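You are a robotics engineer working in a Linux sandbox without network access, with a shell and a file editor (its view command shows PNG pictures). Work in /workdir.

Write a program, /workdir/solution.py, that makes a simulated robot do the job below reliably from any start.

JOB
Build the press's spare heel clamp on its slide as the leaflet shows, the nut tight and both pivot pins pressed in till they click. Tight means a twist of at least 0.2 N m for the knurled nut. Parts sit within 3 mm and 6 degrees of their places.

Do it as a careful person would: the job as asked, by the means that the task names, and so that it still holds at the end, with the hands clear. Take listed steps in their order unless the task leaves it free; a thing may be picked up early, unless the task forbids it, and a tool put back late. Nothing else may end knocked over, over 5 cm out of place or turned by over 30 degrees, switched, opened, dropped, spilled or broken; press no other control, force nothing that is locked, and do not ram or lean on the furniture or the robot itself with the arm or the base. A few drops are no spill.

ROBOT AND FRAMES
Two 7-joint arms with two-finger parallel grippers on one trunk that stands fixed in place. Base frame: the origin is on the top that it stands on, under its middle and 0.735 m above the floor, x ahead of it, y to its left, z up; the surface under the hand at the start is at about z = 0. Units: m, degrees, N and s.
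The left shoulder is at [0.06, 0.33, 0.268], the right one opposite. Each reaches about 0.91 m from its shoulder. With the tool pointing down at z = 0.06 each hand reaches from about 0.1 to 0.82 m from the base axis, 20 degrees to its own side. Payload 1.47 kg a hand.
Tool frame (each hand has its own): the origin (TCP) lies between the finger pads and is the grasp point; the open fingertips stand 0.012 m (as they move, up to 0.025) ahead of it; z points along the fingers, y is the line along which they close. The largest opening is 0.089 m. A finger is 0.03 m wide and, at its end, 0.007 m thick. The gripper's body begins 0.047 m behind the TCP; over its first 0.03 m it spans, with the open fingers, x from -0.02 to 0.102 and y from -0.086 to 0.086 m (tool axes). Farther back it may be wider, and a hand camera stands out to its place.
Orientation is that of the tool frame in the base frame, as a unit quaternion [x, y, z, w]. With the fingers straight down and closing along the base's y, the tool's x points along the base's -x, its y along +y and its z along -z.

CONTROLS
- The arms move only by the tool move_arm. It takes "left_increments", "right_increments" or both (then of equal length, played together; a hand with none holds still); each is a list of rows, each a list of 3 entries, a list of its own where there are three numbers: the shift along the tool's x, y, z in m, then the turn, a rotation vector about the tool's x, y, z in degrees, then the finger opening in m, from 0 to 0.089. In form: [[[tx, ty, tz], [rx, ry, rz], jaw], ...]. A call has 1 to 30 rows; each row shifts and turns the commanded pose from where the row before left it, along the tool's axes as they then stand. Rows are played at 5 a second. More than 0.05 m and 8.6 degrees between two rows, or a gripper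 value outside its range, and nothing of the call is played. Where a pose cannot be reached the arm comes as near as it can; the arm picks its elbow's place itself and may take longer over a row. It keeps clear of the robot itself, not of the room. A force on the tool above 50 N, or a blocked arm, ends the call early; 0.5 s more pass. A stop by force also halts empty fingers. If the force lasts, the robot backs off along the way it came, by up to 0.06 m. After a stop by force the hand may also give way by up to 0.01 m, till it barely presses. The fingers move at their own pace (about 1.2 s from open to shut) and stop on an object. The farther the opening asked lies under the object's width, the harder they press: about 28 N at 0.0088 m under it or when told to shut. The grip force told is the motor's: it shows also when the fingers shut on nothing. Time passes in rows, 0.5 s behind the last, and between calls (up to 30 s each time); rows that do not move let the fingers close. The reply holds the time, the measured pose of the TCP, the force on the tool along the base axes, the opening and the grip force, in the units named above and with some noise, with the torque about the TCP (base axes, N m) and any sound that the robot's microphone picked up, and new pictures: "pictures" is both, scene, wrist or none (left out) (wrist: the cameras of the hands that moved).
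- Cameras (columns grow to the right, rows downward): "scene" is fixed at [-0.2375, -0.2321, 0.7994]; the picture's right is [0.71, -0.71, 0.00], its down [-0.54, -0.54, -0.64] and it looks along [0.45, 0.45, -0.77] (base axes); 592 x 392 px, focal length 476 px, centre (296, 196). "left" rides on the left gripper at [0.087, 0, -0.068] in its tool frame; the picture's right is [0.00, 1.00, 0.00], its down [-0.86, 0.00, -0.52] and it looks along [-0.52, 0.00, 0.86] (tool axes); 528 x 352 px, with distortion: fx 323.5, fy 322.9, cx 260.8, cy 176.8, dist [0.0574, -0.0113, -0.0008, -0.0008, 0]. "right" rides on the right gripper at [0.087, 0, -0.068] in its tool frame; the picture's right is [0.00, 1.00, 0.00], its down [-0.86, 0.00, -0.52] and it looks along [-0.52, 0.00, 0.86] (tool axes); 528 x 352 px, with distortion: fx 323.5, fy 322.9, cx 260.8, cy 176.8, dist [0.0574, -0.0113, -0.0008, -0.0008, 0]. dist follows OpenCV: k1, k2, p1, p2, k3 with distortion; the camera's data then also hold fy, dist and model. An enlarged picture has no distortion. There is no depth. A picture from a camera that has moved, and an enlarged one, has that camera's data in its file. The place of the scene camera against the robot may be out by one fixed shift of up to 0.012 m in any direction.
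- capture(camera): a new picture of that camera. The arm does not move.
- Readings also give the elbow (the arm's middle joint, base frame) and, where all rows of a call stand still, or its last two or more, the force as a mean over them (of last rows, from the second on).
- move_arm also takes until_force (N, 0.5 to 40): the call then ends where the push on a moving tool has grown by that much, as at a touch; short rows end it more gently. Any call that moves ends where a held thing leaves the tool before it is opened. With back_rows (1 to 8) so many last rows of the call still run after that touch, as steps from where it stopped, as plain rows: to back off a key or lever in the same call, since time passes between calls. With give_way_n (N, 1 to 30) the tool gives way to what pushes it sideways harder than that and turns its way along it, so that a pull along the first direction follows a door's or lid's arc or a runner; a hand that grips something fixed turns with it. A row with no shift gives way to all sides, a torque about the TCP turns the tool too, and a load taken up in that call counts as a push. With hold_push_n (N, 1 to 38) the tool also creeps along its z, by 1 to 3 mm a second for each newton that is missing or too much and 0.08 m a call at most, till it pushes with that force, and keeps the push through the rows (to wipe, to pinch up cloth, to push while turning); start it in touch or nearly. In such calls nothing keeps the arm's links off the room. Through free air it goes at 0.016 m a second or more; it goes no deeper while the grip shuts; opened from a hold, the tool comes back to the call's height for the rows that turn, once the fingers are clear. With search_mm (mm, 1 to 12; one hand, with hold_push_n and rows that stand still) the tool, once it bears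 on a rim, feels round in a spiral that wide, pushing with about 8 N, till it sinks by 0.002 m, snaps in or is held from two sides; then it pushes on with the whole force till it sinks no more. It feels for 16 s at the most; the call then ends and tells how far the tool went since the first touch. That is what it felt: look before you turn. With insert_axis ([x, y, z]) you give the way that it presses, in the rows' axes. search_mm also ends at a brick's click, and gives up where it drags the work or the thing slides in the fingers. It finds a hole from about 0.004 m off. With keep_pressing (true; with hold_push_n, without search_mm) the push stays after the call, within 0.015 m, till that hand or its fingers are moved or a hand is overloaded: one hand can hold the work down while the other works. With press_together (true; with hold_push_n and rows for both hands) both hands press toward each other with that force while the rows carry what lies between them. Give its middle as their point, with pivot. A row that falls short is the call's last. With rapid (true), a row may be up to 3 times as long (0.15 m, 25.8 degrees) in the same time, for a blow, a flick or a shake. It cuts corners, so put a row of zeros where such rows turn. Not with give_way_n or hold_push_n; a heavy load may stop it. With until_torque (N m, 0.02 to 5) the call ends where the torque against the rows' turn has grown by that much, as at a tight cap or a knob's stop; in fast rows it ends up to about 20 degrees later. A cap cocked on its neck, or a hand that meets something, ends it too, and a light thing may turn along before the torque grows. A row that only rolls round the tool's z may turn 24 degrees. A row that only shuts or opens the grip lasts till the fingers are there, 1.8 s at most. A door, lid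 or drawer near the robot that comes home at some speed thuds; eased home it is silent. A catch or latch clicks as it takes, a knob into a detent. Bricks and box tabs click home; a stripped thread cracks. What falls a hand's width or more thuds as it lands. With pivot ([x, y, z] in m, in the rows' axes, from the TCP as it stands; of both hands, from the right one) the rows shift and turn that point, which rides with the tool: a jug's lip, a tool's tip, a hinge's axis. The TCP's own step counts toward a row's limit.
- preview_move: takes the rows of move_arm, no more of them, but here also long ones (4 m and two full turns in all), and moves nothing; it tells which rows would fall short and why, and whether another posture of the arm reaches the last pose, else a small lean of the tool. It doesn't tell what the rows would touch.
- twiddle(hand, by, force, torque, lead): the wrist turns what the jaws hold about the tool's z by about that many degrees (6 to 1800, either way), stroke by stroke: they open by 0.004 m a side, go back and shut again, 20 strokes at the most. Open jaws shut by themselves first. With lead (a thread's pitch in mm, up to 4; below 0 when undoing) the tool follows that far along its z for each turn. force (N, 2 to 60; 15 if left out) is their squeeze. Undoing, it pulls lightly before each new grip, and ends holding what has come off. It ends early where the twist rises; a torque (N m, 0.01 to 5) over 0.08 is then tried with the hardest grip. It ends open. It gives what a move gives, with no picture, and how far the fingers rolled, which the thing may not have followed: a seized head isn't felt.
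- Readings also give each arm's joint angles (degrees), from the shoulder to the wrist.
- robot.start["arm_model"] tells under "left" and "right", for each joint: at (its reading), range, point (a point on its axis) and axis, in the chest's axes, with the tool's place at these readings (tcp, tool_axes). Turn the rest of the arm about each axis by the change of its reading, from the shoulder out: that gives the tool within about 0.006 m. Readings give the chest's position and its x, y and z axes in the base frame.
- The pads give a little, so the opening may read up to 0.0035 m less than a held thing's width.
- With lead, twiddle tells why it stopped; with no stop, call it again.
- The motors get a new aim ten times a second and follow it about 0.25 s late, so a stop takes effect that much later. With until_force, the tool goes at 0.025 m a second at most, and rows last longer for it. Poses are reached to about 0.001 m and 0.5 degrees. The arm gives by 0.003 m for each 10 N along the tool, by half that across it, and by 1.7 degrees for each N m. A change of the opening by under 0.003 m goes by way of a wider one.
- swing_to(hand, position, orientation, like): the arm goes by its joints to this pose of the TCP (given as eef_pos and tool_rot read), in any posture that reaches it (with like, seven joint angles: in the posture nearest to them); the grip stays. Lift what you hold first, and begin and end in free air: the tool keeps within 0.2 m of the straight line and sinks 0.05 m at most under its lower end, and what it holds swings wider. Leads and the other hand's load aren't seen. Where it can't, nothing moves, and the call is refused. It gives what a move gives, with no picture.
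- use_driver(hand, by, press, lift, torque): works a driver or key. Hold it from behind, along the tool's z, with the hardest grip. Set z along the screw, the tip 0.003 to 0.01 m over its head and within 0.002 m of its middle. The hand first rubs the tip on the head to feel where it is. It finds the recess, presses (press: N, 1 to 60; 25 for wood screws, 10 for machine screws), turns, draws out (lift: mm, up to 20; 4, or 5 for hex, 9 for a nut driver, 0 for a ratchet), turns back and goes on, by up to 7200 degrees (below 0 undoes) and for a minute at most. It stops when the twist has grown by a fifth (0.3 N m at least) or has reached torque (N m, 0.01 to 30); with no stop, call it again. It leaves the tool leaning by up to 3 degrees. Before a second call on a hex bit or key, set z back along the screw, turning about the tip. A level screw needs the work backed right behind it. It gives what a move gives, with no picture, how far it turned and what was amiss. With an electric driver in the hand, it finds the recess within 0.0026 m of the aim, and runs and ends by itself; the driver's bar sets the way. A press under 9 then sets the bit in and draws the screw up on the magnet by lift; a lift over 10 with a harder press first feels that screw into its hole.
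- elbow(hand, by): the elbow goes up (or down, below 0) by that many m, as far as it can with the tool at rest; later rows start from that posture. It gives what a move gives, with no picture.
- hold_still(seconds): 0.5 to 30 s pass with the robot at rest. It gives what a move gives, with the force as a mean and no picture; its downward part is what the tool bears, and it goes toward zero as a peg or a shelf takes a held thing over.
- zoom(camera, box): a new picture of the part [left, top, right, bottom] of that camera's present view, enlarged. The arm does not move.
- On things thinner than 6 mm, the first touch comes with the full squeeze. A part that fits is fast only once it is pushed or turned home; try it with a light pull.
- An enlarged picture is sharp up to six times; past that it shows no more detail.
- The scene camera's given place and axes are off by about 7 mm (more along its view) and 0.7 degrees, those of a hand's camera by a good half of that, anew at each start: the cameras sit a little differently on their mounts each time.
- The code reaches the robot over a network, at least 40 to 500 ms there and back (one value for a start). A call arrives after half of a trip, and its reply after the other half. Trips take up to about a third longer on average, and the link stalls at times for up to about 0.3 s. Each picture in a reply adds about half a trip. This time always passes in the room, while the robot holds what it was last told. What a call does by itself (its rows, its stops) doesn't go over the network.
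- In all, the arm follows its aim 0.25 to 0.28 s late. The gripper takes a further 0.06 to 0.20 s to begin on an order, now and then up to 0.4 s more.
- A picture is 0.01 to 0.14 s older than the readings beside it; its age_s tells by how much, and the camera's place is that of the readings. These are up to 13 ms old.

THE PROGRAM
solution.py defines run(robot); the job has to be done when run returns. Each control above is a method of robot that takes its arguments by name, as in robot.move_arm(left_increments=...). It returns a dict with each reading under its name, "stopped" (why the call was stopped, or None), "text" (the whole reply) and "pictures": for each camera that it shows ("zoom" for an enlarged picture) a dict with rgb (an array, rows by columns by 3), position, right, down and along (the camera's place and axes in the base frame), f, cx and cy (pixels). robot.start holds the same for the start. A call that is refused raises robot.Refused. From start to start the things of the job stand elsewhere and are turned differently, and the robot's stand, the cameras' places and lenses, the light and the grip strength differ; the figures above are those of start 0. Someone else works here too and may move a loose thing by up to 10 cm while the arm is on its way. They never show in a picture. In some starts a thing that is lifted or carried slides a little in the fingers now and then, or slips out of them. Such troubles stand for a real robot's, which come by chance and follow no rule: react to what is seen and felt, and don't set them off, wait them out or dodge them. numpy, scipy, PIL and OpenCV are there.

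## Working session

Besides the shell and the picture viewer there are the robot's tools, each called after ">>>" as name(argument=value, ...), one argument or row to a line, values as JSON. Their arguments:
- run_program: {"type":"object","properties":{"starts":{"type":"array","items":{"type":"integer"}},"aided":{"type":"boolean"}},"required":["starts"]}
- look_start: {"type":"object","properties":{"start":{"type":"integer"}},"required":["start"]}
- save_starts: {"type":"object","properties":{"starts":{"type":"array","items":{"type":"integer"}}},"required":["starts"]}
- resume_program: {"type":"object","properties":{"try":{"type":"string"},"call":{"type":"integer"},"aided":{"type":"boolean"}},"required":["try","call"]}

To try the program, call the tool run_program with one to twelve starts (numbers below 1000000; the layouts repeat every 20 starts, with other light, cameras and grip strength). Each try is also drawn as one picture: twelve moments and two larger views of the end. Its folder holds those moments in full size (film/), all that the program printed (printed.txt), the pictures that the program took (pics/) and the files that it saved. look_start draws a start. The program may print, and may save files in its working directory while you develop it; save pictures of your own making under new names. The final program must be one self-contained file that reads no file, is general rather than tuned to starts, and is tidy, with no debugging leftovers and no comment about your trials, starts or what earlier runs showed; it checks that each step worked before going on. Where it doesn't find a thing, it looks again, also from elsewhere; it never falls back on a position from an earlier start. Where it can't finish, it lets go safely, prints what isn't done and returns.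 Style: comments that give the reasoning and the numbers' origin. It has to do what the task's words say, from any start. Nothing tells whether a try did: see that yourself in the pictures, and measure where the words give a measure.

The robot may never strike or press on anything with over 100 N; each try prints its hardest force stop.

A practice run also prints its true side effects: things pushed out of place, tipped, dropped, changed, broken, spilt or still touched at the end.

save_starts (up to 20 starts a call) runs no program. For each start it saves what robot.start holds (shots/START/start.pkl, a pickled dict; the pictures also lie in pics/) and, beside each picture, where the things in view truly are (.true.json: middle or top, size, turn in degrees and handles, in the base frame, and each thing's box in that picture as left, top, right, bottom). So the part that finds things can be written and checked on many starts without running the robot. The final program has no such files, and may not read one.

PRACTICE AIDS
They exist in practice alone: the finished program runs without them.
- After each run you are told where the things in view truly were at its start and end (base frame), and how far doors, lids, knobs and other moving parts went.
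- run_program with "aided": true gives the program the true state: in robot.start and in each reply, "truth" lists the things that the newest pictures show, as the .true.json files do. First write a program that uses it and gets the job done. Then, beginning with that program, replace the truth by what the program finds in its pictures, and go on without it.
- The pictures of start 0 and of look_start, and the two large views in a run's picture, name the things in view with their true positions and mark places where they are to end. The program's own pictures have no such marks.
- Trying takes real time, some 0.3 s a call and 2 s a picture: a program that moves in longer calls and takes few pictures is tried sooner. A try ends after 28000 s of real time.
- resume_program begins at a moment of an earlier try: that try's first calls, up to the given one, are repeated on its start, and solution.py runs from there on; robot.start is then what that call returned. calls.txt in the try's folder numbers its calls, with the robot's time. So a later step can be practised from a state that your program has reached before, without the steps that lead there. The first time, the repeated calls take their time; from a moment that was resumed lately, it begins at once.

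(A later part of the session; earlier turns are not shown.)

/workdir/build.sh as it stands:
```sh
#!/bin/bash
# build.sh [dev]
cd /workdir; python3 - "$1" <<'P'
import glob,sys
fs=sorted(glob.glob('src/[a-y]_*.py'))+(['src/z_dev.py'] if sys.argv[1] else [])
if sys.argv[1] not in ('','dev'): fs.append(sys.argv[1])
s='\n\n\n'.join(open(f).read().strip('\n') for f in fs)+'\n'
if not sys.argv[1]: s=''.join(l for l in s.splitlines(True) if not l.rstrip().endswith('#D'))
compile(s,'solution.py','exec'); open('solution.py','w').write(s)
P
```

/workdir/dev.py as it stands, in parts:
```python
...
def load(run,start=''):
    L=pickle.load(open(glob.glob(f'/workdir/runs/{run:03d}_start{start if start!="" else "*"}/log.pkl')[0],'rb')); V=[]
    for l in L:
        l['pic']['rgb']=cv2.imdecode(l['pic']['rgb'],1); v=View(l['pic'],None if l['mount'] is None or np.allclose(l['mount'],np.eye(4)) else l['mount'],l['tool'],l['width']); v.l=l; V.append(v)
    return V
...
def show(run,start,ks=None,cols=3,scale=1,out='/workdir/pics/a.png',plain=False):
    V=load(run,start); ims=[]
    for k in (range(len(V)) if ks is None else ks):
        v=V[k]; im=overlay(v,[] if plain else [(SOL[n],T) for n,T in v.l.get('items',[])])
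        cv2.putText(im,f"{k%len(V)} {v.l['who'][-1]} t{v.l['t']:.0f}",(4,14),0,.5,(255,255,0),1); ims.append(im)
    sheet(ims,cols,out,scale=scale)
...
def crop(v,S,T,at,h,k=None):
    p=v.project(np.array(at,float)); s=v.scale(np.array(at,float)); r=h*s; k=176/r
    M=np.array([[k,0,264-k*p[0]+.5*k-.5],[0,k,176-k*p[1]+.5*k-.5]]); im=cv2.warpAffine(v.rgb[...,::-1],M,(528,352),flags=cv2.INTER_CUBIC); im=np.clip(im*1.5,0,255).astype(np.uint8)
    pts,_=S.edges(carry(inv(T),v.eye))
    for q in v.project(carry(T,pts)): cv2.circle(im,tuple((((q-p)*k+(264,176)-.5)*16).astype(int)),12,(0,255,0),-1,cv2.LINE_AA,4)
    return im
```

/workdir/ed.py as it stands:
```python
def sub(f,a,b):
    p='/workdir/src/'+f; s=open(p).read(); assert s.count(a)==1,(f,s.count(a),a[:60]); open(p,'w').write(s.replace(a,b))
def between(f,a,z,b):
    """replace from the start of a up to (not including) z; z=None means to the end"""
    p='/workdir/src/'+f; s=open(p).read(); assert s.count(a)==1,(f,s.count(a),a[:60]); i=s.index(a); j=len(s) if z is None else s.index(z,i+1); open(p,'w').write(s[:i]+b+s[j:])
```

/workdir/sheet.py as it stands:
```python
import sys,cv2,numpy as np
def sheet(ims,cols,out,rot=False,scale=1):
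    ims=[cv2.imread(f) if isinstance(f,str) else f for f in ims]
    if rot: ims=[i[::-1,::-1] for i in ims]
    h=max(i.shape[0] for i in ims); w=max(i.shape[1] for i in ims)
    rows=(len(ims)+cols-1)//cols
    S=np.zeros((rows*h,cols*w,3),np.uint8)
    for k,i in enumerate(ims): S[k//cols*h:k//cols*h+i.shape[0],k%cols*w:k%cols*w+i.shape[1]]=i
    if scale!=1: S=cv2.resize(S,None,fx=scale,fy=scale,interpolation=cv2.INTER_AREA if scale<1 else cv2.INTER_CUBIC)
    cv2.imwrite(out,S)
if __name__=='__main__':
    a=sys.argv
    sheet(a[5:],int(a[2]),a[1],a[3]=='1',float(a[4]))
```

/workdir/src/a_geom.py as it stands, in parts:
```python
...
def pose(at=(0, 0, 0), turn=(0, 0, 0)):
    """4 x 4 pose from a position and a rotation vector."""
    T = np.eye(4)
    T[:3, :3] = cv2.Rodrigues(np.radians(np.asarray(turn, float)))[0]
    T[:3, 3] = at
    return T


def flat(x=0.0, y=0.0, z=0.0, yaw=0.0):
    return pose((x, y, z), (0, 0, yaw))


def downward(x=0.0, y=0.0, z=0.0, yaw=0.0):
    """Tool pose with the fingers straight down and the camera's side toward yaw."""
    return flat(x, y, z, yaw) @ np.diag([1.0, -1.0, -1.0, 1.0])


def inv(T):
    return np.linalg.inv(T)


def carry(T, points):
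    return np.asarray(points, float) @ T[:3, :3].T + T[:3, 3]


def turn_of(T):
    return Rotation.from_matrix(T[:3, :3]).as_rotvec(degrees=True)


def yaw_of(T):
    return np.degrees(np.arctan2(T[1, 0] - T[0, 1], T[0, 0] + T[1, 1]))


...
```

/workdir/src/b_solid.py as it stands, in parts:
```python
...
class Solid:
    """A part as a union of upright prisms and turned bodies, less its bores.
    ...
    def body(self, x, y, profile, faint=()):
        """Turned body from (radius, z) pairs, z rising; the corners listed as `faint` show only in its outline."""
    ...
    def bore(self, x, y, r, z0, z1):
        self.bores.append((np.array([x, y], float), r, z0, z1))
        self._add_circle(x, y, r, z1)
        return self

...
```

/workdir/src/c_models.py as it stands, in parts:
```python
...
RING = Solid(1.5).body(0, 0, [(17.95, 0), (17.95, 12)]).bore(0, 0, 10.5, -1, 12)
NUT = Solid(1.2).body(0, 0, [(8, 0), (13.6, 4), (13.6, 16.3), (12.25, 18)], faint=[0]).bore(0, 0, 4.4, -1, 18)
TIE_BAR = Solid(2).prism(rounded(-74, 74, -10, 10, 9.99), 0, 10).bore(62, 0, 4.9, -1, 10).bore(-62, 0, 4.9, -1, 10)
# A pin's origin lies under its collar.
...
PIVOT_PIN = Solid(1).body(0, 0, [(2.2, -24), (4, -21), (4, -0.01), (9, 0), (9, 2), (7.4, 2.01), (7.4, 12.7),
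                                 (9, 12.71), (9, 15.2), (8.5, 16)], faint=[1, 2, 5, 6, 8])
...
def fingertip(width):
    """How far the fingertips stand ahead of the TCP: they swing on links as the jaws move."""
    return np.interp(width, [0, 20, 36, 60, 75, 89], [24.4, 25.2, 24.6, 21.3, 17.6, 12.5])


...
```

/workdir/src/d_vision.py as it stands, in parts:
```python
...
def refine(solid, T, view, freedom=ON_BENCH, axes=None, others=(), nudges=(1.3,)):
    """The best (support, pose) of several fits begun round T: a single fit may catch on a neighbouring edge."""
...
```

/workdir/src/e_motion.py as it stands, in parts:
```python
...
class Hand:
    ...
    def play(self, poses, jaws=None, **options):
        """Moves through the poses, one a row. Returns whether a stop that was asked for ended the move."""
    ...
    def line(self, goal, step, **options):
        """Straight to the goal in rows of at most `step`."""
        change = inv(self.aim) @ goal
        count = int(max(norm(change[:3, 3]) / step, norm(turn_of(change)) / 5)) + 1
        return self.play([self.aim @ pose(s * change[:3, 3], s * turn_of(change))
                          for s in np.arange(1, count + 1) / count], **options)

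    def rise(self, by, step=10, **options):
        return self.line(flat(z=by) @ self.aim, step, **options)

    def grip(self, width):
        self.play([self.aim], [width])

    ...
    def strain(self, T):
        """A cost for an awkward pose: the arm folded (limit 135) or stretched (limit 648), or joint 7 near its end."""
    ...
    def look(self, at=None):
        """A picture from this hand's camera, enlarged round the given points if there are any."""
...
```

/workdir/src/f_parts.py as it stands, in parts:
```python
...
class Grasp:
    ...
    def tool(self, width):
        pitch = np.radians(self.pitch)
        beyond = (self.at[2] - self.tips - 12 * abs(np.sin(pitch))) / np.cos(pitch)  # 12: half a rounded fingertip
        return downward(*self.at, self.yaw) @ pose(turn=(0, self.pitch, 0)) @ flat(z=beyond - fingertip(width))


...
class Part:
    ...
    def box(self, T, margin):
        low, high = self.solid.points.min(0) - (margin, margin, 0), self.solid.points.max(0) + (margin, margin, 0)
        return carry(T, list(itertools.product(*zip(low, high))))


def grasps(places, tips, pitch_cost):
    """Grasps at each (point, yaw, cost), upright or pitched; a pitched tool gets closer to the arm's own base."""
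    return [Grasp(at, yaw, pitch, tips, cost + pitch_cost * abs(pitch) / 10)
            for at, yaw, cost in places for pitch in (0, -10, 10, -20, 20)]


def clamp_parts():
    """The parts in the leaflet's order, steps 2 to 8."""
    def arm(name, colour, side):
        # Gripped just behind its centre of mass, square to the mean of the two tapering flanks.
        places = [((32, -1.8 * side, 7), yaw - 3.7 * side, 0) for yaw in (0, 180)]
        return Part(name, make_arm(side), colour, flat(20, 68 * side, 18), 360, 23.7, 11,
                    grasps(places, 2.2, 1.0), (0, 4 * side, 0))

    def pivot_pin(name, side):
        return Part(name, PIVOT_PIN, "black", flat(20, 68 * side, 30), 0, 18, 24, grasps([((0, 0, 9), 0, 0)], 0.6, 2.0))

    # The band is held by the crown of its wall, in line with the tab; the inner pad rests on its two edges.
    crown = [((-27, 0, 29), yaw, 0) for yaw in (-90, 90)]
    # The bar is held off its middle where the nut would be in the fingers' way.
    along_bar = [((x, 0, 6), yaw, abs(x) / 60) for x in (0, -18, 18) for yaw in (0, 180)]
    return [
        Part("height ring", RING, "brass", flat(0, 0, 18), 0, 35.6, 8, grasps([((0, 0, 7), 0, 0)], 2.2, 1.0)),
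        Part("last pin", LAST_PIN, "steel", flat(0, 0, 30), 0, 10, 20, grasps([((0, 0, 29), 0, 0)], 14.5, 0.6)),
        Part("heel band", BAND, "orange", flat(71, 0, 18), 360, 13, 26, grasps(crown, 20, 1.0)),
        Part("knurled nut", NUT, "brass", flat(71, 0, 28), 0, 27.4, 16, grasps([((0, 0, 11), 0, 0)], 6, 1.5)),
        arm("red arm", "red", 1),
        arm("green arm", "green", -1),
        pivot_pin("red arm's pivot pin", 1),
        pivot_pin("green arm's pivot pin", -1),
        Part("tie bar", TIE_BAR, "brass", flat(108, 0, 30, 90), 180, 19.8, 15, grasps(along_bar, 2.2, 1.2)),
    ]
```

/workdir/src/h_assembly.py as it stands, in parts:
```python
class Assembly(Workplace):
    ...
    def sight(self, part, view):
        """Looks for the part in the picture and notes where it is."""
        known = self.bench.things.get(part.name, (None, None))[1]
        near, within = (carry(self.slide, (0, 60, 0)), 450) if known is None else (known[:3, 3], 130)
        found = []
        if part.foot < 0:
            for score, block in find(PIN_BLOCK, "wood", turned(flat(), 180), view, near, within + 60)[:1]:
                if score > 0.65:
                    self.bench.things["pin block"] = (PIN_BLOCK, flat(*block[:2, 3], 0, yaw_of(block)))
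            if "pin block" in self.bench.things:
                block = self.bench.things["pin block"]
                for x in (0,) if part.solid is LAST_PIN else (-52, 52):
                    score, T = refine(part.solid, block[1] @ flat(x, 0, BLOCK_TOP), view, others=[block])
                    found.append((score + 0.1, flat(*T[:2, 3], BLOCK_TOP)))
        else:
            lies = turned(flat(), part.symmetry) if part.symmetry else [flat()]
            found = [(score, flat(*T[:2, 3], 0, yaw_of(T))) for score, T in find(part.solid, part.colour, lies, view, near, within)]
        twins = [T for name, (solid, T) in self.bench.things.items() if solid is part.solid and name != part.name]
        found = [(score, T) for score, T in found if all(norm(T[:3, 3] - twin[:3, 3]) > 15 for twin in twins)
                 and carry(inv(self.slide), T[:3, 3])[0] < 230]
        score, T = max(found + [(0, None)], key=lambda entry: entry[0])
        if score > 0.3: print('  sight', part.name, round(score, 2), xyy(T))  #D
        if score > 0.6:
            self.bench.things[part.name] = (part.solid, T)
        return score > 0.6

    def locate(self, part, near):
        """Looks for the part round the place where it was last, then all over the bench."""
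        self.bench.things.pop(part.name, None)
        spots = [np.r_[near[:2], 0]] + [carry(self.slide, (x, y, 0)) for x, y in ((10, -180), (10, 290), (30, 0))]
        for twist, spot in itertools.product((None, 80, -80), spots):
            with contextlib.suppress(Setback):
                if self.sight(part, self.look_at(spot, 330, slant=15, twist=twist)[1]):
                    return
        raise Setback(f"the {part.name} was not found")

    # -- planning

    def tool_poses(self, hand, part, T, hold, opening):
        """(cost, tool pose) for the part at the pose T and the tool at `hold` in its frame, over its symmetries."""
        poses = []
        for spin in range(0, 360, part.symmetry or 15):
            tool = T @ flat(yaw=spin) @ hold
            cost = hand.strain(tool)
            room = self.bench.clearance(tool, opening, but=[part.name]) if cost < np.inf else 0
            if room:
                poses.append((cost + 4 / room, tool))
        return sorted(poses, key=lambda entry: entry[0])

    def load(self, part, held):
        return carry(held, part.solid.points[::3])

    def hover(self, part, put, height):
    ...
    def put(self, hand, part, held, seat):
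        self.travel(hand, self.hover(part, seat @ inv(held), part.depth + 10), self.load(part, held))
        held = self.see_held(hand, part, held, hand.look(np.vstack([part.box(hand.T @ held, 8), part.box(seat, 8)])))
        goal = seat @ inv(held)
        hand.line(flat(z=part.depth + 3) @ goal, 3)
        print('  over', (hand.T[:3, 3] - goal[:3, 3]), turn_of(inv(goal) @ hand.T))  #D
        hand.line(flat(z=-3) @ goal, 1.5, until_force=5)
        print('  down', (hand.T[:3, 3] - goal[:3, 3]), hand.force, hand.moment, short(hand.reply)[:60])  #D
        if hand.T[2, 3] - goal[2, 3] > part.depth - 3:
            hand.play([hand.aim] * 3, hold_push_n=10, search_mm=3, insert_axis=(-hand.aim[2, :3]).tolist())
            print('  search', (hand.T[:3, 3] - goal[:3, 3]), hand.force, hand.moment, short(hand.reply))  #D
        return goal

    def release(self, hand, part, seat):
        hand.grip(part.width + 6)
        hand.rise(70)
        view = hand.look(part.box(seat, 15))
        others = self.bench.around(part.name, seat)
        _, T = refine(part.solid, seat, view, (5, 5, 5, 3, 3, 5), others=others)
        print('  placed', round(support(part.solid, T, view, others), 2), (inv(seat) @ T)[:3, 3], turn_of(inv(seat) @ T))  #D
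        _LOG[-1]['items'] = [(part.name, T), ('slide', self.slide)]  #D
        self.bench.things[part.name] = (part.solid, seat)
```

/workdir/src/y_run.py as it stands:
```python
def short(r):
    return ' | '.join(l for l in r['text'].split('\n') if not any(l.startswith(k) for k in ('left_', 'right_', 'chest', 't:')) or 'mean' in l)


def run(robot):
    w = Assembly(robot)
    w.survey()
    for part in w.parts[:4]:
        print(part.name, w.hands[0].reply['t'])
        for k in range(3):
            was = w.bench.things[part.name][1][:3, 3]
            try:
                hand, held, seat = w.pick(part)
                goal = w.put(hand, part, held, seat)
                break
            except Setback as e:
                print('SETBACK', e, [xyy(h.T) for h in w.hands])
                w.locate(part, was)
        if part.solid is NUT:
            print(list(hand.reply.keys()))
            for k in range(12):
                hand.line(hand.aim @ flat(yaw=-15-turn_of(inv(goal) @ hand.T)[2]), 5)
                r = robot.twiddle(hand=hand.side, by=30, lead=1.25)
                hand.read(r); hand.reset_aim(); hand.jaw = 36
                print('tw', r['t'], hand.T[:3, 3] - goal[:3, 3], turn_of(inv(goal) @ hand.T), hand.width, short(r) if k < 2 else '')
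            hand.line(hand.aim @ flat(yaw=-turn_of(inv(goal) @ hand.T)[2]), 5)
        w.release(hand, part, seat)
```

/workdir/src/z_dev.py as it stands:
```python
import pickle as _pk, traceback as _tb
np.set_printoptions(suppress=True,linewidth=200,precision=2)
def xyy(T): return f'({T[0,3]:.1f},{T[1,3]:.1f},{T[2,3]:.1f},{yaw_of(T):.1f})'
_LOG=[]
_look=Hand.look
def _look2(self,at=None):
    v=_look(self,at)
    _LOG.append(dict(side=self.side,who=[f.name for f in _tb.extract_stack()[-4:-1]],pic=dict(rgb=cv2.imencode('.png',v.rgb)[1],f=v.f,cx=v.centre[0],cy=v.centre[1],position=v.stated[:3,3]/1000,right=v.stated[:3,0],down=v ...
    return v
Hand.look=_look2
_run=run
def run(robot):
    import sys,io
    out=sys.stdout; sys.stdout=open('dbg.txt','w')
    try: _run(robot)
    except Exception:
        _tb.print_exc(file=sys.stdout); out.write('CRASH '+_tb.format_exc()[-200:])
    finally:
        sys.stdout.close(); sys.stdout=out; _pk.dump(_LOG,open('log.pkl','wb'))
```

```bash
cd /workdir && grep SETB runs/014_start0/dbg.txt; sed -n '/^heel band/,$p' runs/014_start0/dbg.txt | cut -c1-700; python3 -c "
from dev import *
show(14,0,range(-6,0))"
```

```text
heel band 111.6
  plan left 3.24 True [  32.  219.   45. -138.    0.    0.] [-50. 319.  63. -40.   0.   0.]
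  sight heel band 0.9 (265.2,441.8,0.0,-15.0)
  grip 14.0 miss [-1.05  0.82  0.92] [ 0.8 -0.1  0.1] 27.9
  held 0.94 [ 0.41 -0.02  0.86] [ 0.41 -0.29  1.5 ]
  over [-0.17 -1.39 28.66] [-0.06  0.03  0.15]
  down [ 0.13 -1.39 25.06] [ 0.  -0.1 -1. ] [ 0.01 -0.07  0.03] left joints allow a turn about the tool's z of: [180.0, -260
  search [-0.77 -1.19 -0.54] [-0.2 -1.  -1.9] [-0.01 -0.01  0.  ] left_mean force: [-0.98, 0.87, 3.16] | right_mean force: [-0.1, 0.15, 0.04] | left joints allow a turn about the tool's z of: [180.0, -220.0] | the left tool went since the first touch: [-0.0007, 0.0003, -0.0251] | stopped in row 3 (left hand): it sank and bears again, or is held from two sides; the commanded pose is now the measured one
  placed 0.95 [-0.22  0.12 -0.66] [ 0.36 -0.39  1.87]
knurled nut 142.7
  plan left 1.77 True [-66. 519.  31.  40.   0.   0.] [-47. 337.  59.  47.   0.   0.]
  sight knurled nut 0.95 (265.3,-141.5,0.0,-3.8)
  grip 27.6 miss [-0.88 -0.92 -0.78] [ 0.1 -0.4  0. ] 28.2
  held 0.89 [-4.09  0.3   2.89] [-0.12 -2.91  0.04]
  over [-0.13 -0.21 19.19] [ 0.   -0.04 -0.25]
  down [ 0.67 -0.91 13.19] [0.6 0.2 1.2] [ 0.   -0.02  0.02] left joints allow a turn about the tool's z of: [270.0, -130
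  search [-2.63 -0.11  3.99] [0.6 0.1 0. ] [ 0.02 -0.03 -0.05] left_mean force: [-0.17, 0.37, 6.27] | right_mean force: [0.04, -0.04, 0.1] | left joints allow a turn about the tool's z of: [270.0, -130.0] | the left tool went since the first touch: [-0.004, 0.0009, -0.0087] | stopped in row 3 (left hand): it sank and bears again, or is held from two sides; the commanded pose is now the measured one
['stopped', 'text', 't', 'left_eef_pos', 'left_tool_rot', 'left_wrist_force', 'left_mean force', 'left_moment', 'left_width', 'left_finger_force', 'left_joint angles', 'left_elbow', 'right_eef_pos', 'right_tool_rot', 'right_wrist_force', 'right_mean force', 'right_moment', 'right_width', 'right_finger_force', 'right_joint angles', 'right_elbow', "left joints allow a turn about the tool's z of", 'the left tool went since the first touch', 'chest position', 'chest axes', 'stopped in row 3 (left hand)', 'pictures']
tw 176.8 [-2.83 -0.11  3.79] [-0.5   0.34 15.03] 41.5 left_mean force: [0.3, -0.06, 0.19] | right_mean force: [-0.09, -0.02, -0.09] | fingers rolled: 30.0 | strokes: 1
tw 184.9 [-3.13  0.09  4.79] [-0.61 -0.   14.91] 41.7 left_mean force: [-0.11, 0.22, 0.18] | right_mean force: [-0.12, 0.35, -0.01] | fingers rolled: 30.0 | strokes: 1
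tw 193.0 [-2.93  0.09  4.39] [-0.61 -0.   15.02] 41.8 
tw 201.3 [-3.03  0.09  4.39] [-0.61 -0.   15.02] 41.4 
tw 209.5 [-2.93 -0.11  3.79] [-0.84  0.34 15.02] 41.6 
tw 217.6 [-3.33 -0.01  3.59] [-0.84  0.34 14.9 ] 41.7 
tw 225.4 [-2.53 -0.11  3.59] [-0.85  0.11 15.13] 41.5 
tw 233.4 [-2.93 -0.01  3.39] [-0.96  0.23 14.9 ] 41.300000000000004 
tw 241.2 [-2.83 -0.01  3.39] [-0.85  0.34 15.13] 41.7 
tw 249.2 [-2.63  0.19  2.99] [-0.84  0.11 15.02] 41.7 
tw 257.3 [-2.93 -0.11  2.99] [-0.84  0.23 14.9 ] 41.5 
tw 265.4 [-2.53  0.09  3.59] [-0.96  0.34 14.9 ] 41.7 
  placed 0.88 [ 0.19 -0.29  5.85] [-0.49  0.62 -0.05]
```

View /workdir/pics/a.png

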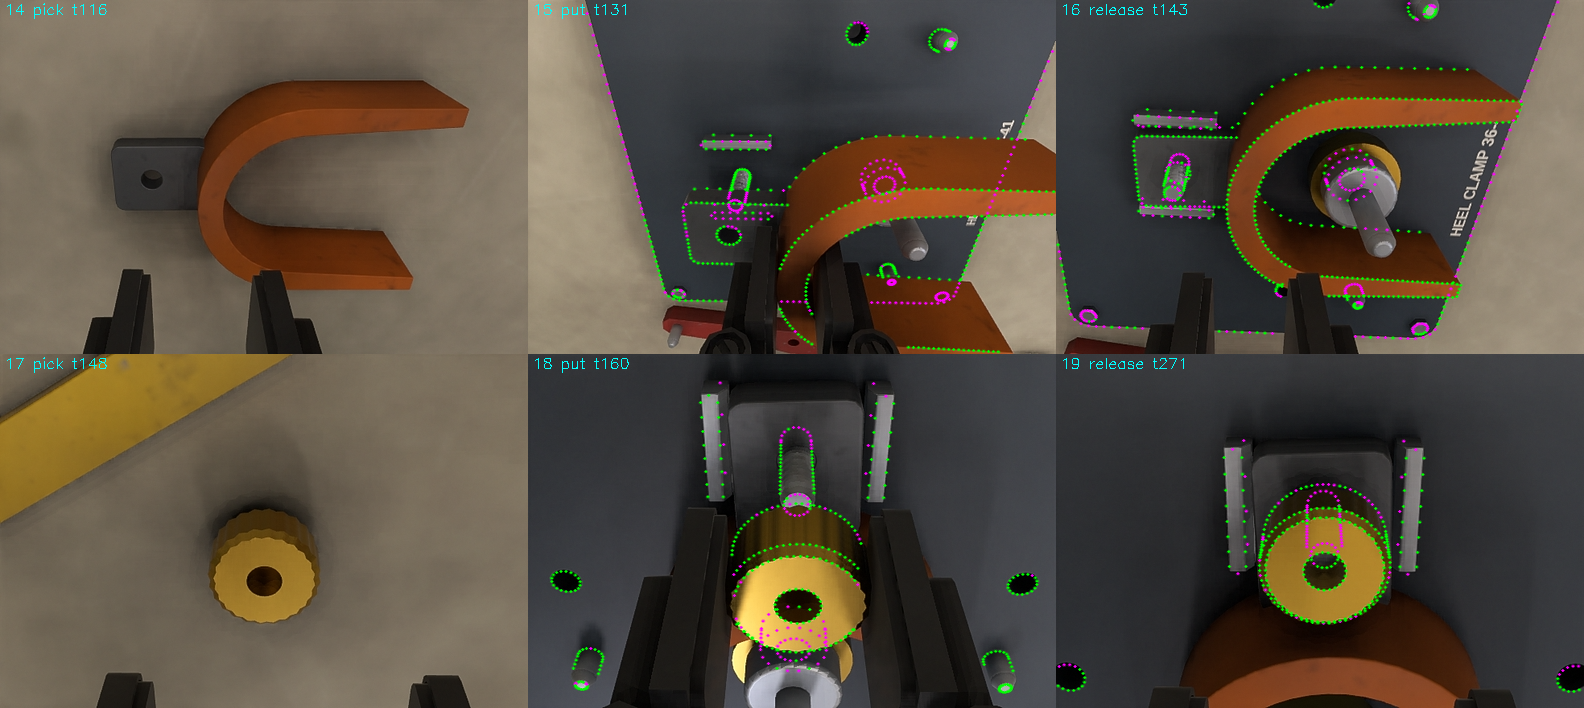

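```bash
cd /workdir && cat > t.py <<'E'
from dev import *
V=load(14,0)
g=clamp_parts()[3].grasps[0].tool(27.4)
T18=V[18].tool@pose((0.88,0,0.78))@inv(g)
ims=[]
for v,T in ((V[17],flat(265.3,-141.5,0)),(V[18],T18),(V[19],flat(291.2,85,34))):
    s,T2=refine(NUT,T,v,(3,3,.01,.01,.01,1)); print(s,(inv(T)@T2)[:3,3])
    ims.append(crop(v,NUT,T2,carry(T,(0,0,10)),19))
for v,T in ((V[17],flat(265.3,-141.5,0)),(V[18],T18),(V[19],flat(291.2,85,34))):
    ims.append(crop(v,Solid(50).body(0,0,[(.01,0),(.01,1)]),T,carry(T,(0,0,10)),19))
sheet(ims,3,'pics/a.png')
E
python3 t.py
```

```text
0.9579439252336449 [-0.    0.04 -0.  ]
0.8125 [ 0.03 -0.14  0.  ]
0.8685446009389671 [ 0.49 -0.04 -0.  ]
```

View /workdir/pics/a.png

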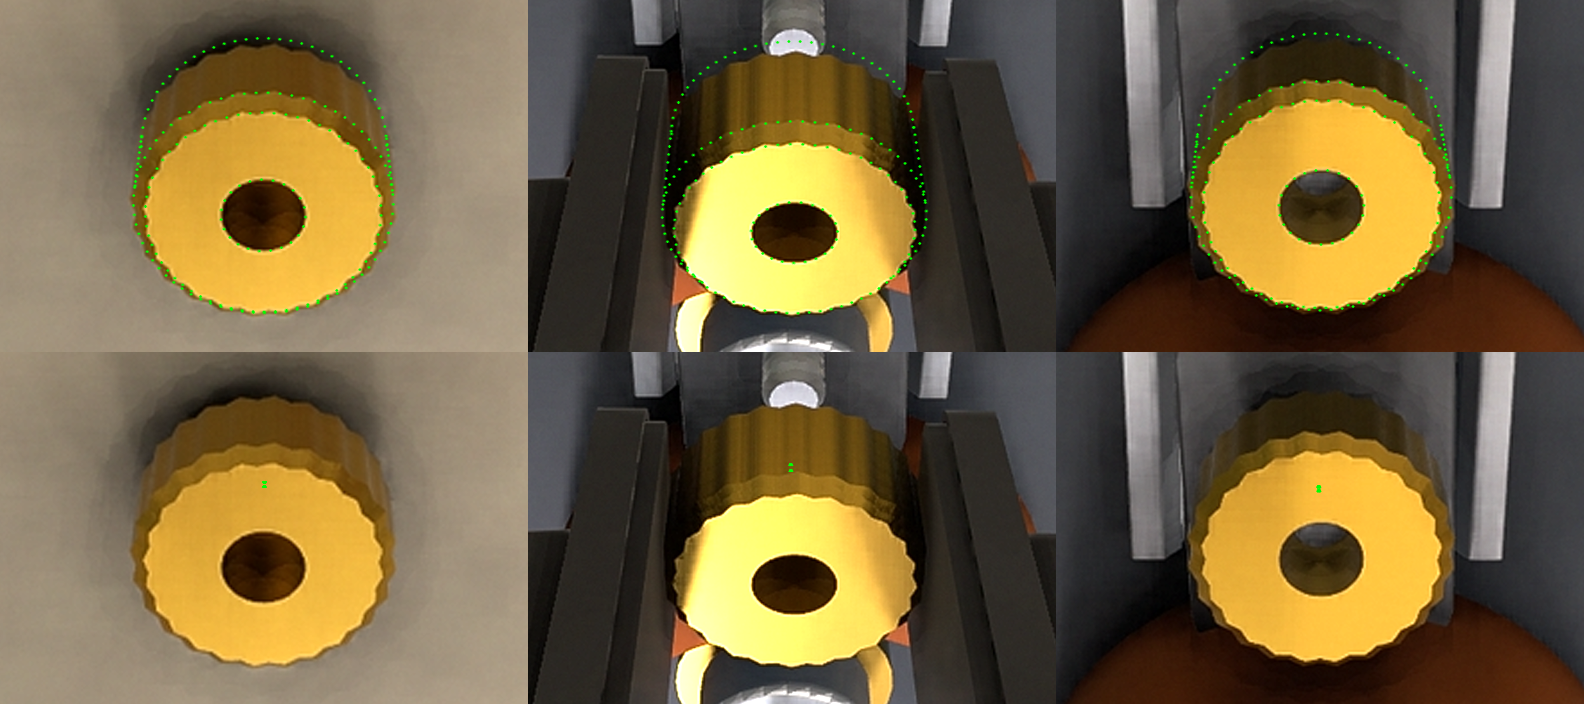

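```bash
cd /workdir && python3 - <<'E'
from ed import *
between('c_models.py',"NUT = Solid","TIE_BAR =","""NUT = Solid(1.2).body(0, 0, [(9, 0), (9, 4), (13.6, 6), (13.6, 16.3), (12.25, 18)], faint=[0, 1]).bore(0, 0, 4.4, -1, 18)
""")
sub('f_parts.py',"grasps([((0, 0, 11), 0, 0)], 6, 1.5)","grasps([((0, 0, 11), 0, 0)], 4, 1.5)")
sub('h_assembly.py','''        self.bench.things[part.name] = (part.solid, seat)
''','''        self.bench.things[part.name] = (part.solid, T)

    def tighten(self, hand, part):
        hold = part.grasps[0].tool(part.width)
        seat = self.slide @ part.seat
        spin = min((0, 180), key=lambda s: hand.strain(seat @ flat(yaw=s) @ hold))
        height = self.bench.things[part.name][1][2, 3] - 28

        def tool(angle):
            return seat @ flat(0, 0, height, spin - angle) @ hold
        angles = np.linspace(-19, 19, 6)
        hand.jaw = 34
        hand.line(tool(-19), 8)
        for k in range(40):
            back, forth = [tool(a) for a in angles[::-1]], [tool(a) for a in angles]
            first = 6 if k == 0 else 0
            hand.play(((back + forth) * 2)[first:], (([34] * 6 + [23] * 6) * 2)[first:])
            s, T = refine(NUT, seat @ flat(z=height), hand.look(part.box(seat, 12)), (.3, .3, 3, .3, .3, 1)) if k % 3 == 0 else (0, seat @ flat(z=height))
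            height = T[2, 3] - 28
            print('  stroke', k, hand.reply['t'], round(s, 2), round(height, 2), hand.force, hand.moment, hand.width.round(1), hand.reply[hand.side + '_finger_force'], short(hand.reply))
            if abs(hand.moment[2]) > 0.12:
                break
        for k in range(2):
            hand.play(back + forth[:1], [34] * 6 + [0])
            r = hand.play([tool(a) for a in np.linspace(-17, 19, 19)], until_torque=0.35)
            print('  tight', r, turn_of(inv(tool(0)) @ hand.T), hand.force, hand.moment, short(hand.reply))
        hand.grip(34)
        hand.line(tool(0), 5)
''')
between('y_run.py',"def short","def run","""def short(r):
    return ' | '.join(l for l in r['text'].split('\\n') if not any(l.startswith(k) for k in ('left', 'right', 'chest', 't:')))


""")
sub('y_run.py',"w.parts[:4]","w.parts")
between('y_run.py',"        if part.solid is NUT",None,"""        if part.solid is PIVOT_PIN:
            w.release(hand, part, seat)
            top = w.bench.things[part.name][1] @ flat(z=16)
            press = downward(*top[:3, 3], yaw_of(hand.T @ downward())) @ flat(z=-fingertip(0))
            hand.grip(0)
            hand.line(flat(z=4) @ press, 10)
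            hand.line(flat(z=-4) @ press, 1, until_force=4)
            print('  touch', hand.T[:3, 3] - press[:3, 3], hand.force, short(hand.reply))
            for f in (10, 15, 20, 26, 32, 38):
                hand.play([hand.aim] * 8, hold_push_n=f)
                print('  press', f, hand.T[:3, 3] - press[:3, 3], hand.force, hand.reply.get(hand.side + '_mean force'), short(hand.reply))
                if 'click' in hand.reply['text']:
                    print([k for k in hand.reply if 'sound' in k or 'click' in str(hand.reply[k])])
                    break
            hand.rise(10)
        w.release(hand, part, seat)
        if part.solid is NUT:
            w.tighten(hand, part)
            w.release(hand, part, seat)
""")
sub('h_assembly.py',"short(hand.reply)[:60])","short(hand.reply)[:200])")
E
./build.sh dev
```

```text
(no output)
```

>>> run_program(
  starts=[0],
)

```text
start 0: the program ran to its end; ended at 429 s after 139 calls; force stops 0; side effects: wc nut is still touched; picture: runs/015_start0/film.png
truly, at the start (base frame, m): height ring middle [0.233, -0.069, 0.006], turned 167.0 degrees; last pin middle [0.102, -0.1, 0.038], turned -165.0 degrees; heel band middle [0.219, 0.454, 0.018], turned -105.0 degrees; clamp arm middle [0.28, 0.231, 0.014], turned -98.0 degrees; clamp arm middle [0.273, 0.337, 0.014], turned -88.0 degrees; tie bar middle [0.315, -0.106, 0.005], turned -86.0 degrees; knurled nut middle [0.265, -0.142, 0.009], turned -143.0 degrees; pivot pin middle [0.089, -0.049, 0.024], turned -165.0 degrees; pivot pin middle [0.116, -0.15, 0.024], turned -165.0 degrees; heel clamp leaflet middle [0.537, 0.016, 0.133], turned -105.0 degrees
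truly, at the end (base frame, m): height ring middle [0.221, 0.085, 0.024], turned 177.0 degrees; last pin middle [0.22, 0.085, 0.04], turned -135.0 degrees; heel band middle [0.244, 0.084, 0.036], turned -89.0 degrees; clamp arm middle [0.28, 0.231, 0.014], turned -98.0 degrees; clamp arm middle [0.273, 0.337, 0.014], turned -88.0 degrees; tie bar middle [0.315, -0.106, 0.005], turned -86.0 degrees; knurled nut middle [0.291, 0.085, 0.037], turned -96.0 degrees; pivot pin middle [0.089, -0.049, 0.024], turned -165.0 degrees; pivot pin middle [0.116, -0.15, 0.024], turned -165.0 degrees; heel clamp leaflet middle [0.537, 0.016, 0.133], turned -105.0 degrees; pin block middle [0.103, -0.1, 0.014], turned -75.0 degrees; cedar toe block middle [0.298, -0.549, 0.026], turned -168.0 degrees; shoe tree leaflet middle [0.519, -0.47, 0.133], turned -90.0 degrees; cedar side wing middle [0.194, -0.572, 0.024], turned -43.0 degrees; cedar heel block middle [0.292, -0.256, 0.025], turned 4.0 degrees; brass tube middle [0.214, -0.39, 0.018], turned 180.0 degrees
CRASH     return self._answer()
           ~~~~~~~~~~~~^^
Refused: row 1 steps farther than a row can; nothing moved
```

```bash
cd /workdir; grep SETB runs/015_start0/dbg.txt; sed -n '/^knurled/,$p' runs/015_start0/dbg.txt | cut -c1-170
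```

```text
knurled nut 142.7
  plan left 1.77 True [-66. 520.  29.   2.   0.   0.] [-47. 337.  57.  47.   0.   0.]
  sight knurled nut 0.97 (265.1,-141.5,0.0,11.9)
  grip 27.0 miss [-0.97  0.06 -0.18] [ 0.2  0.  -0.1] 28.1
  held 0.98 [ 0.4  -0.4  -0.32] [ 0.11  0.13 -0.14]
  over [-0.09  0.36 18.11] [-0.06 -0.2  -0.12]
  down [0.21 0.36 7.91] [-0.3  0.1  0.5] [ 0.02 -0.01  0.  ] stopped in row 9 (left hand): the force on the tool changed by as much as was asked; the commanded pose now l
  placed 0.96 [ 0.73 -0.69  8.55] [-0.99 -0.   -0.22]
  stroke 0 178.5 0.99 7.17 [-0.3  0.   0.3] [0.04 0.   0.01] 27.2 9.3 
  stroke 1 186.8 0 7.17 [-1.3 -0.2 -0.1] [0.01 0.   0.04] 27.6 11.9 
  stroke 2 194.6 0 7.17 [-0.2  0.   0.7] [-0.03  0.03 -0.01] 26.9 9.8 
  stroke 3 202.3 0.98 6.34 [-1.7  2.4  1.8] [0.03 0.09 0.04] 26.9 9.8 
  stroke 4 210.3 0 6.34 [-1.6  3.2  1.1] [0.04 0.03 0.  ] 27.3 11.8 
  stroke 5 218.2 0 6.34 [-3.   1.9 -1. ] [-0.04  0.01 -0.03] 26.7 9.7 
  stroke 6 225.8 0.97 5.43 [-1.3  2.1  0.4] [0.05 0.02 0.01] 27.5 12.0 
  stroke 7 234.0 0 5.43 [ 0.5 -0.6 -0.3] [-0.04 -0.01  0.  ] 26.9 10.2 
  stroke 8 241.6 0 5.43 [0.2 2.3 0. ] [ 0.08 -0.03 -0.04] 26.9 11.0 
  stroke 9 250.4 0.98 4.8 [-1.7  1.1  2.5] [0.   0.03 0.  ] 27.9 11.4 
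  stroke 10 258.6 0 4.8 [0.  0.8 0.3] [-0.01  0.    0.01] 26.7 9.5 
  stroke 11 266.4 0 4.8 [-0.6 -0.1 -1. ] [0.02 0.01 0.  ] 27.1 11.8 
  stroke 12 274.2 1.0 4.3 [-1.3  2.9 -0.4] [0.03 0.03 0.02] 27.1 10.8 
  stroke 13 283.2 0 4.3 [ 1.5 -1.6 -3.1] [-0.02 -0.02 -0.05] 27.1 12.4 
  stroke 14 291.8 0 4.3 [-0.4  1.1  3.1] [ 0.01  0.02 -0.02] 27.1 10.9 
  stroke 15 299.4 0.98 3.05 [-0.4 -0.2  0.2] [ 0.02 -0.01 -0.03] 26.8 9.4 
  stroke 16 307.5 0 3.05 [-2.2  3.4  1.3] [0.02 0.05 0.02] 26.8 11.1 
  stroke 17 315.9 0 3.05 [ 1.  -1.7 -3.1] [-0.07 -0.05 -0.04] 27.6 13.3 
  stroke 18 323.7 0.99 2.44 [4.  0.  0.2] [ 0.01 -0.04  0.05] 26.8 10.0 
  stroke 19 332.1 0 2.44 [ 0.3  2.8 -0.4] [ 0.01 -0.01  0.04] 26.8 9.8 
  stroke 20 339.9 0 2.44 [1.6 0.8 0.6] [-0.01 -0.04 -0.03] 27.7 11.5 
  stroke 21 347.4 0.99 1.85 [2.5 1.6 0. ] [-0.03  0.    0.  ] 26.8 9.8 
  stroke 22 356.4 0 1.85 [-0.8  1.9  2. ] [-0.02  0.01  0.  ] 27.5 11.6 
  stroke 23 364.0 0 1.85 [-1.   1.9  0.6] [0.03 0.05 0.04] 27.7 10.4 
  stroke 24 371.7 0.99 1.22 [-0.2  1.4  3.1] [-0.01  0.02  0.  ] 27.2 12.2 
  stroke 25 380.1 0 1.22 [-0.8  1.9  0.5] [-0.01  0.01 -0.04] 27.6 13.3 
  stroke 26 387.7 0 1.22 [0.1 0.5 0.1] [ 0.05 -0.03 -0.02] 26.6 10.7 
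  stroke 27 396.1 0.99 0.41 [ 0.4  0.3 -1.4] [-0.01  0.   -0.06] 27.6 11.9 
  stroke 28 403.9 0 0.41 [-2.2  3.8  4.6] [0.13 0.03 0.04] 26.7 9.6 
  stroke 29 412.0 0 0.41 [-2.8  1.4  1.4] [0.03 0.03 0.03] 27.7 11.7 
  stroke 30 420.0 1.0 -0.21 [ 0.7 -0.2  0.8] [-0.04 -0.02  0.13] 26.9 10.8 
  tight True [-0.11  0.11 -6.61] [-0.2  1.1  0. ] [ 0.05 -0.04 -0.01] stopped in row 7 (left hand): the torque grew by the amount asked; the commanded pose is now the mea
Traceback (most recent call last):
  File "solution.py", line 1290, in run
    try: _run(robot)
         ~~~~^^^^^^^
  File "solution.py", line 1272, in run
    w.tighten(hand, part)
    ~~~~~~~~~^^^^^^^^^^^^
  File "solution.py", line 1230, in tighten
    hand.play(back + forth[:1], [34] * 6 + [0])
    ~~~~~~~~~^^^^^^^^^^^^^^^^^^^^^^^^^^^^^^^^^^
  File "solution.py", line 681, in play
    self.read(self.robot.move_arm(**self.rows(poses[k:k + 30], jaws[k:k + 30]), **options))
              ~~~~~~~~~~~~~~~~~~~^^^^^^^^^^^^^^^^^^^^^^^^^^^^^^^^^^^^^^^^^^^^^^^^^^^^^^^^^
Refused: row 1 steps farther than a row can; nothing moved
```

```bash
cd /workdir
python3 - <<'E'
from ed import *
sub('y_run.py',"        if part.solid is NUT:\n            w.tighten","        if part.solid is NUT and 0:\n            w.tighten")
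E
./build.sh dev
```

```text
(no output)
```

>>> run_program(
  starts=[0,4,7,13],
)

```text
start 0: the program ran to its end; ended at 296 s after 179 calls; force stops 0; side effects: wc pivot r is still touched; picture: runs/016_start0/film.png
truly, at the start (base frame, m): height ring middle [0.233, -0.069, 0.006], turned 167.0 degrees; last pin middle [0.102, -0.1, 0.038], turned -165.0 degrees; heel band middle [0.219, 0.454, 0.018], turned -105.0 degrees; clamp arm middle [0.28, 0.231, 0.014], turned -98.0 degrees; clamp arm middle [0.273, 0.337, 0.014], turned -88.0 degrees; tie bar middle [0.315, -0.106, 0.005], turned -86.0 degrees; knurled nut middle [0.265, -0.142, 0.009], turned -143.0 degrees; pivot pin middle [0.089, -0.049, 0.024], turned -165.0 degrees; pivot pin middle [0.116, -0.15, 0.024], turned -165.0 degrees; heel clamp leaflet middle [0.537, 0.016, 0.133], turned -105.0 degrees
truly, at the end (base frame, m): height ring middle [0.221, 0.084, 0.024], turned 170.0 degrees; last pin middle [0.22, 0.085, 0.04], turned -135.0 degrees; heel band middle [0.243, 0.084, 0.036], turned -89.0 degrees; clamp arm middle [0.259, 0.147, 0.032], turned -90.0 degrees; clamp arm middle [0.259, 0.022, 0.032], turned -90.0 degrees; tie bar middle [0.315, -0.106, 0.005], turned -86.0 degrees; knurled nut middle [0.291, 0.085, 0.045], turned -112.0 degrees; pivot pin middle [0.089, -0.049, 0.024], turned -165.0 degrees; pivot pin middle [0.225, 0.064, 0.199], turned 139.0 degrees; pin block middle [0.103, -0.099, 0.014], turned -75.0 degrees; cedar toe block middle [0.298, -0.549, 0.026], turned -168.0 degrees; shoe tree leaflet middle [0.519, -0.47, 0.133], turned -90.0 degrees; heel clamp leaflet middle [0.537, 0.016, 0.133], turned -105.0 degrees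; cedar side wing middle [0.194, -0.572, 0.024], turned -43.0 degrees; brass tube middle [0.214, -0.39, 0.018], turned 180.0 degrees; brass tube middle [0.174, -0.39, 0.018], turned 180.0 degrees
CRASH    w.locate(part, was)
    ~~~~~~~~^^^^^^^^^^^
  File "solution.py", line 1092, in locate
    raise Setback(f"the {part.name} was not found")
<run_path>.Setback: the red arm's pivot pin was not found

start 4: the program ran to its end; ended at 162 s after 111 calls; force stops 0; side effects: wc band is still touched; picture: runs/016_start4/film.png
truly, at the start (base frame, m): height ring middle [0.374, -0.276, 0.006], turned -153.0 degrees; last pin middle [0.279, -0.356, 0.038], turned -135.0 degrees; heel band middle [0.157, 0.157, 0.018], turned -21.0 degrees; clamp arm middle [0.242, 0.018, 0.014], turned -53.0 degrees; clamp arm middle [0.104, -0.104, 0.014], turned -42.0 degrees; tie bar middle [0.501, -0.137, 0.005], turned -22.0 degrees; knurled nut middle [0.456, -0.343, 0.009], turned -121.0 degrees; pivot pin middle [0.243, -0.32, 0.024], turned -135.0 degrees; pivot pin middle [0.316, -0.393, 0.024], turned -135.0 degrees; heel clamp leaflet middle [0.582, 0.012, 0.133], turned -49.0 degrees; pin block middle [0.28, -0.356, 0.014], turned -45.0 degrees; cedar heel block middle [0.564, -0.364, 0.025], turned 49.0 degrees; brass tube middle [0.576, -0.541, 0.018], turned -135.0 degrees; brass tube middle [0.604, -0.513, 0.018], turned -135.0 degrees; tube rest middle [0.59, -0.527, 0.009], turned -45.0 degrees
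truly, at the end (base frame, m): height ring middle [0.273, -0.174, 0.024], turned -103.0 degrees; last pin middle [0.272, -0.174, 0.04], turned -90.0 degrees; heel band middle [0.333, -0.159, 0.194], turned 139.0 degrees; clamp arm middle [0.242, 0.018, 0.014], turned -53.0 degrees; clamp arm middle [0.104, -0.104, 0.014], turned -42.0 degrees; tie bar middle [0.501, -0.137, 0.005], turned -22.0 degrees; knurled nut middle [0.456, -0.343, 0.009], turned -121.0 degrees; pivot pin middle [0.242, -0.319, 0.024], turned -135.0 degrees; pivot pin middle [0.316, -0.392, 0.024], turned -135.0 degrees; pin block middle [0.279, -0.355, 0.014], turned -45.0 degrees; heel clamp leaflet middle [0.582, 0.012, 0.133], turned -49.0 degrees; cedar heel block middle [0.564, -0.364, 0.025], turned 49.0 degrees
CRASH , in run
    w.locate(part, was)
    ~~~~~~~~^^^^^^^^^^^
  File "solution.py", line 1092, in locate
    raise Setback(f"the {part.name} was not found")
<run_path>.Setback: the heel band was not found

start 7: the program ran to its end; ended at 30 s after 15 calls; force stops 0; side effects: none; picture: runs/016_start7/film.png
truly, at the start (base frame, m): height ring middle [0.495, 0.437, 0.006], turned -67.0 degrees; last pin middle [0.59, 0.325, 0.038], turned -79.0 degrees; heel band middle [0.19, -0.029, 0.018], turned 56.0 degrees; clamp arm middle [0.263, 0.174, 0.014], turned 53.0 degrees; clamp arm middle [0.178, 0.131, 0.014], turned 34.0 degrees; tie bar middle [0.371, 0.494, 0.005], turned 21.0 degrees; knurled nut middle [0.422, 0.43, 0.009], turned -33.0 degrees; pivot pin middle [0.539, 0.315, 0.024], turned -79.0 degrees; pivot pin middle [0.641, 0.335, 0.024], turned -79.0 degrees; heel clamp leaflet middle [0.215, 0.59, 0.133], turned 47.0 degrees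; cedar heel block middle [0.575, 0.564, 0.025], turned 139.0 degrees; pin block middle [0.59, 0.325, 0.014], turned 11.0 degrees; brass tube middle [0.725, 0.604, 0.018], turned -45.0 degrees; brass tube middle [0.753, 0.576, 0.018], turned -45.0 degrees; tube rest middle [0.739, 0.591, 0.009], turned 45.0 degrees
truly, at the end (base frame, m): height ring middle [0.495, 0.437, 0.006], turned -67.0 degrees; last pin middle [0.59, 0.325, 0.038], turned -79.0 degrees; heel band middle [0.19, -0.029, 0.018], turned 56.0 degrees; clamp arm middle [0.263, 0.174, 0.014], turned 53.0 degrees; clamp arm middle [0.178, 0.131, 0.014], turned 34.0 degrees; tie bar middle [0.371, 0.494, 0.005], turned 21.0 degrees; knurled nut middle [0.422, 0.43, 0.009], turned -33.0 degrees; pivot pin middle [0.539, 0.315, 0.024], turned -79.0 degrees; pivot pin middle [0.641, 0.335, 0.024], turned -79.0 degrees; heel clamp leaflet middle [0.215, 0.59, 0.133], turned 47.0 degrees
CRASH 290, in run
    try: _run(robot)
         ~~~~^^^^^^^
  File "solution.py", line 1247, in run
    was = w.bench.things[part.name][1][:3, 3]
          ~~~~~~~~~~~~~~^^^^^^^^^^^
KeyError: 'height ring'

start 13: the program ran to its end; ended at 285 s after 154 calls; force stops 0; side effects: wc band is still touched; picture: runs/016_start13/film.png
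truly, at the start (base frame, m): height ring middle [0.21, -0.459, 0.006], turned 176.0 degrees; last pin middle [0.072, -0.509, 0.038], turned -164.0 degrees; heel band middle [0.179, 0.036, 0.018], turned -109.0 degrees; clamp arm middle [0.292, -0.165, 0.014], turned -115.0 degrees; clamp arm middle [0.099, -0.138, 0.014], turned -66.0 degrees; tie bar middle [0.3, -0.469, 0.005], turned -109.0 degrees; knurled nut middle [0.186, -0.523, 0.009], turned -156.0 degrees; pivot pin middle [0.058, -0.459, 0.024], turned -164.0 degrees; pivot pin middle [0.086, -0.559, 0.024], turned -164.0 degrees; brass tube middle [0.124, -0.79, 0.018], turned 180.0 degrees; brass tube middle [0.164, -0.79, 0.018], turned 180.0 degrees; tube rest middle [0.145, -0.79, 0.009], turned -90.0 degrees; heel clamp leaflet middle [0.511, -0.387, 0.133], turned -94.0 degrees; cedar heel block middle [0.242, -0.656, 0.025], turned 4.0 degrees; pin block middle [0.072, -0.509, 0.014], turned -74.0 degrees; cedar side wing middle [0.144, -0.971, 0.024], turned -43.0 degrees
truly, at the end (base frame, m): height ring middle [0.17, -0.314, 0.024], turned -106.0 degrees; last pin middle [0.17, -0.315, 0.04], turned -74.0 degrees; clamp arm middle [0.292, -0.165, 0.014], turned -115.0 degrees; clamp arm middle [0.099, -0.138, 0.014], turned -66.0 degrees; tie bar middle [0.3, -0.469, 0.005], turned -109.0 degrees; knurled nut middle [0.186, -0.523, 0.009], turned -156.0 degrees; pivot pin middle [0.058, -0.459, 0.024], turned -164.0 degrees; pivot pin middle [0.086, -0.559, 0.024], turned -164.0 degrees; pin block middle [0.072, -0.509, 0.014], turned -74.0 degrees; heel clamp leaflet middle [0.511, -0.387, 0.133], turned -94.0 degrees; cedar heel block middle [0.242, -0.656, 0.025], turned 4.0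 degrees
CRASH , in run
    w.locate(part, was)
    ~~~~~~~~^^^^^^^^^^^
  File "solution.py", line 1092, in locate
    raise Setback(f"the {part.name} was not found")
<run_path>.Setback: the heel band was not found
```

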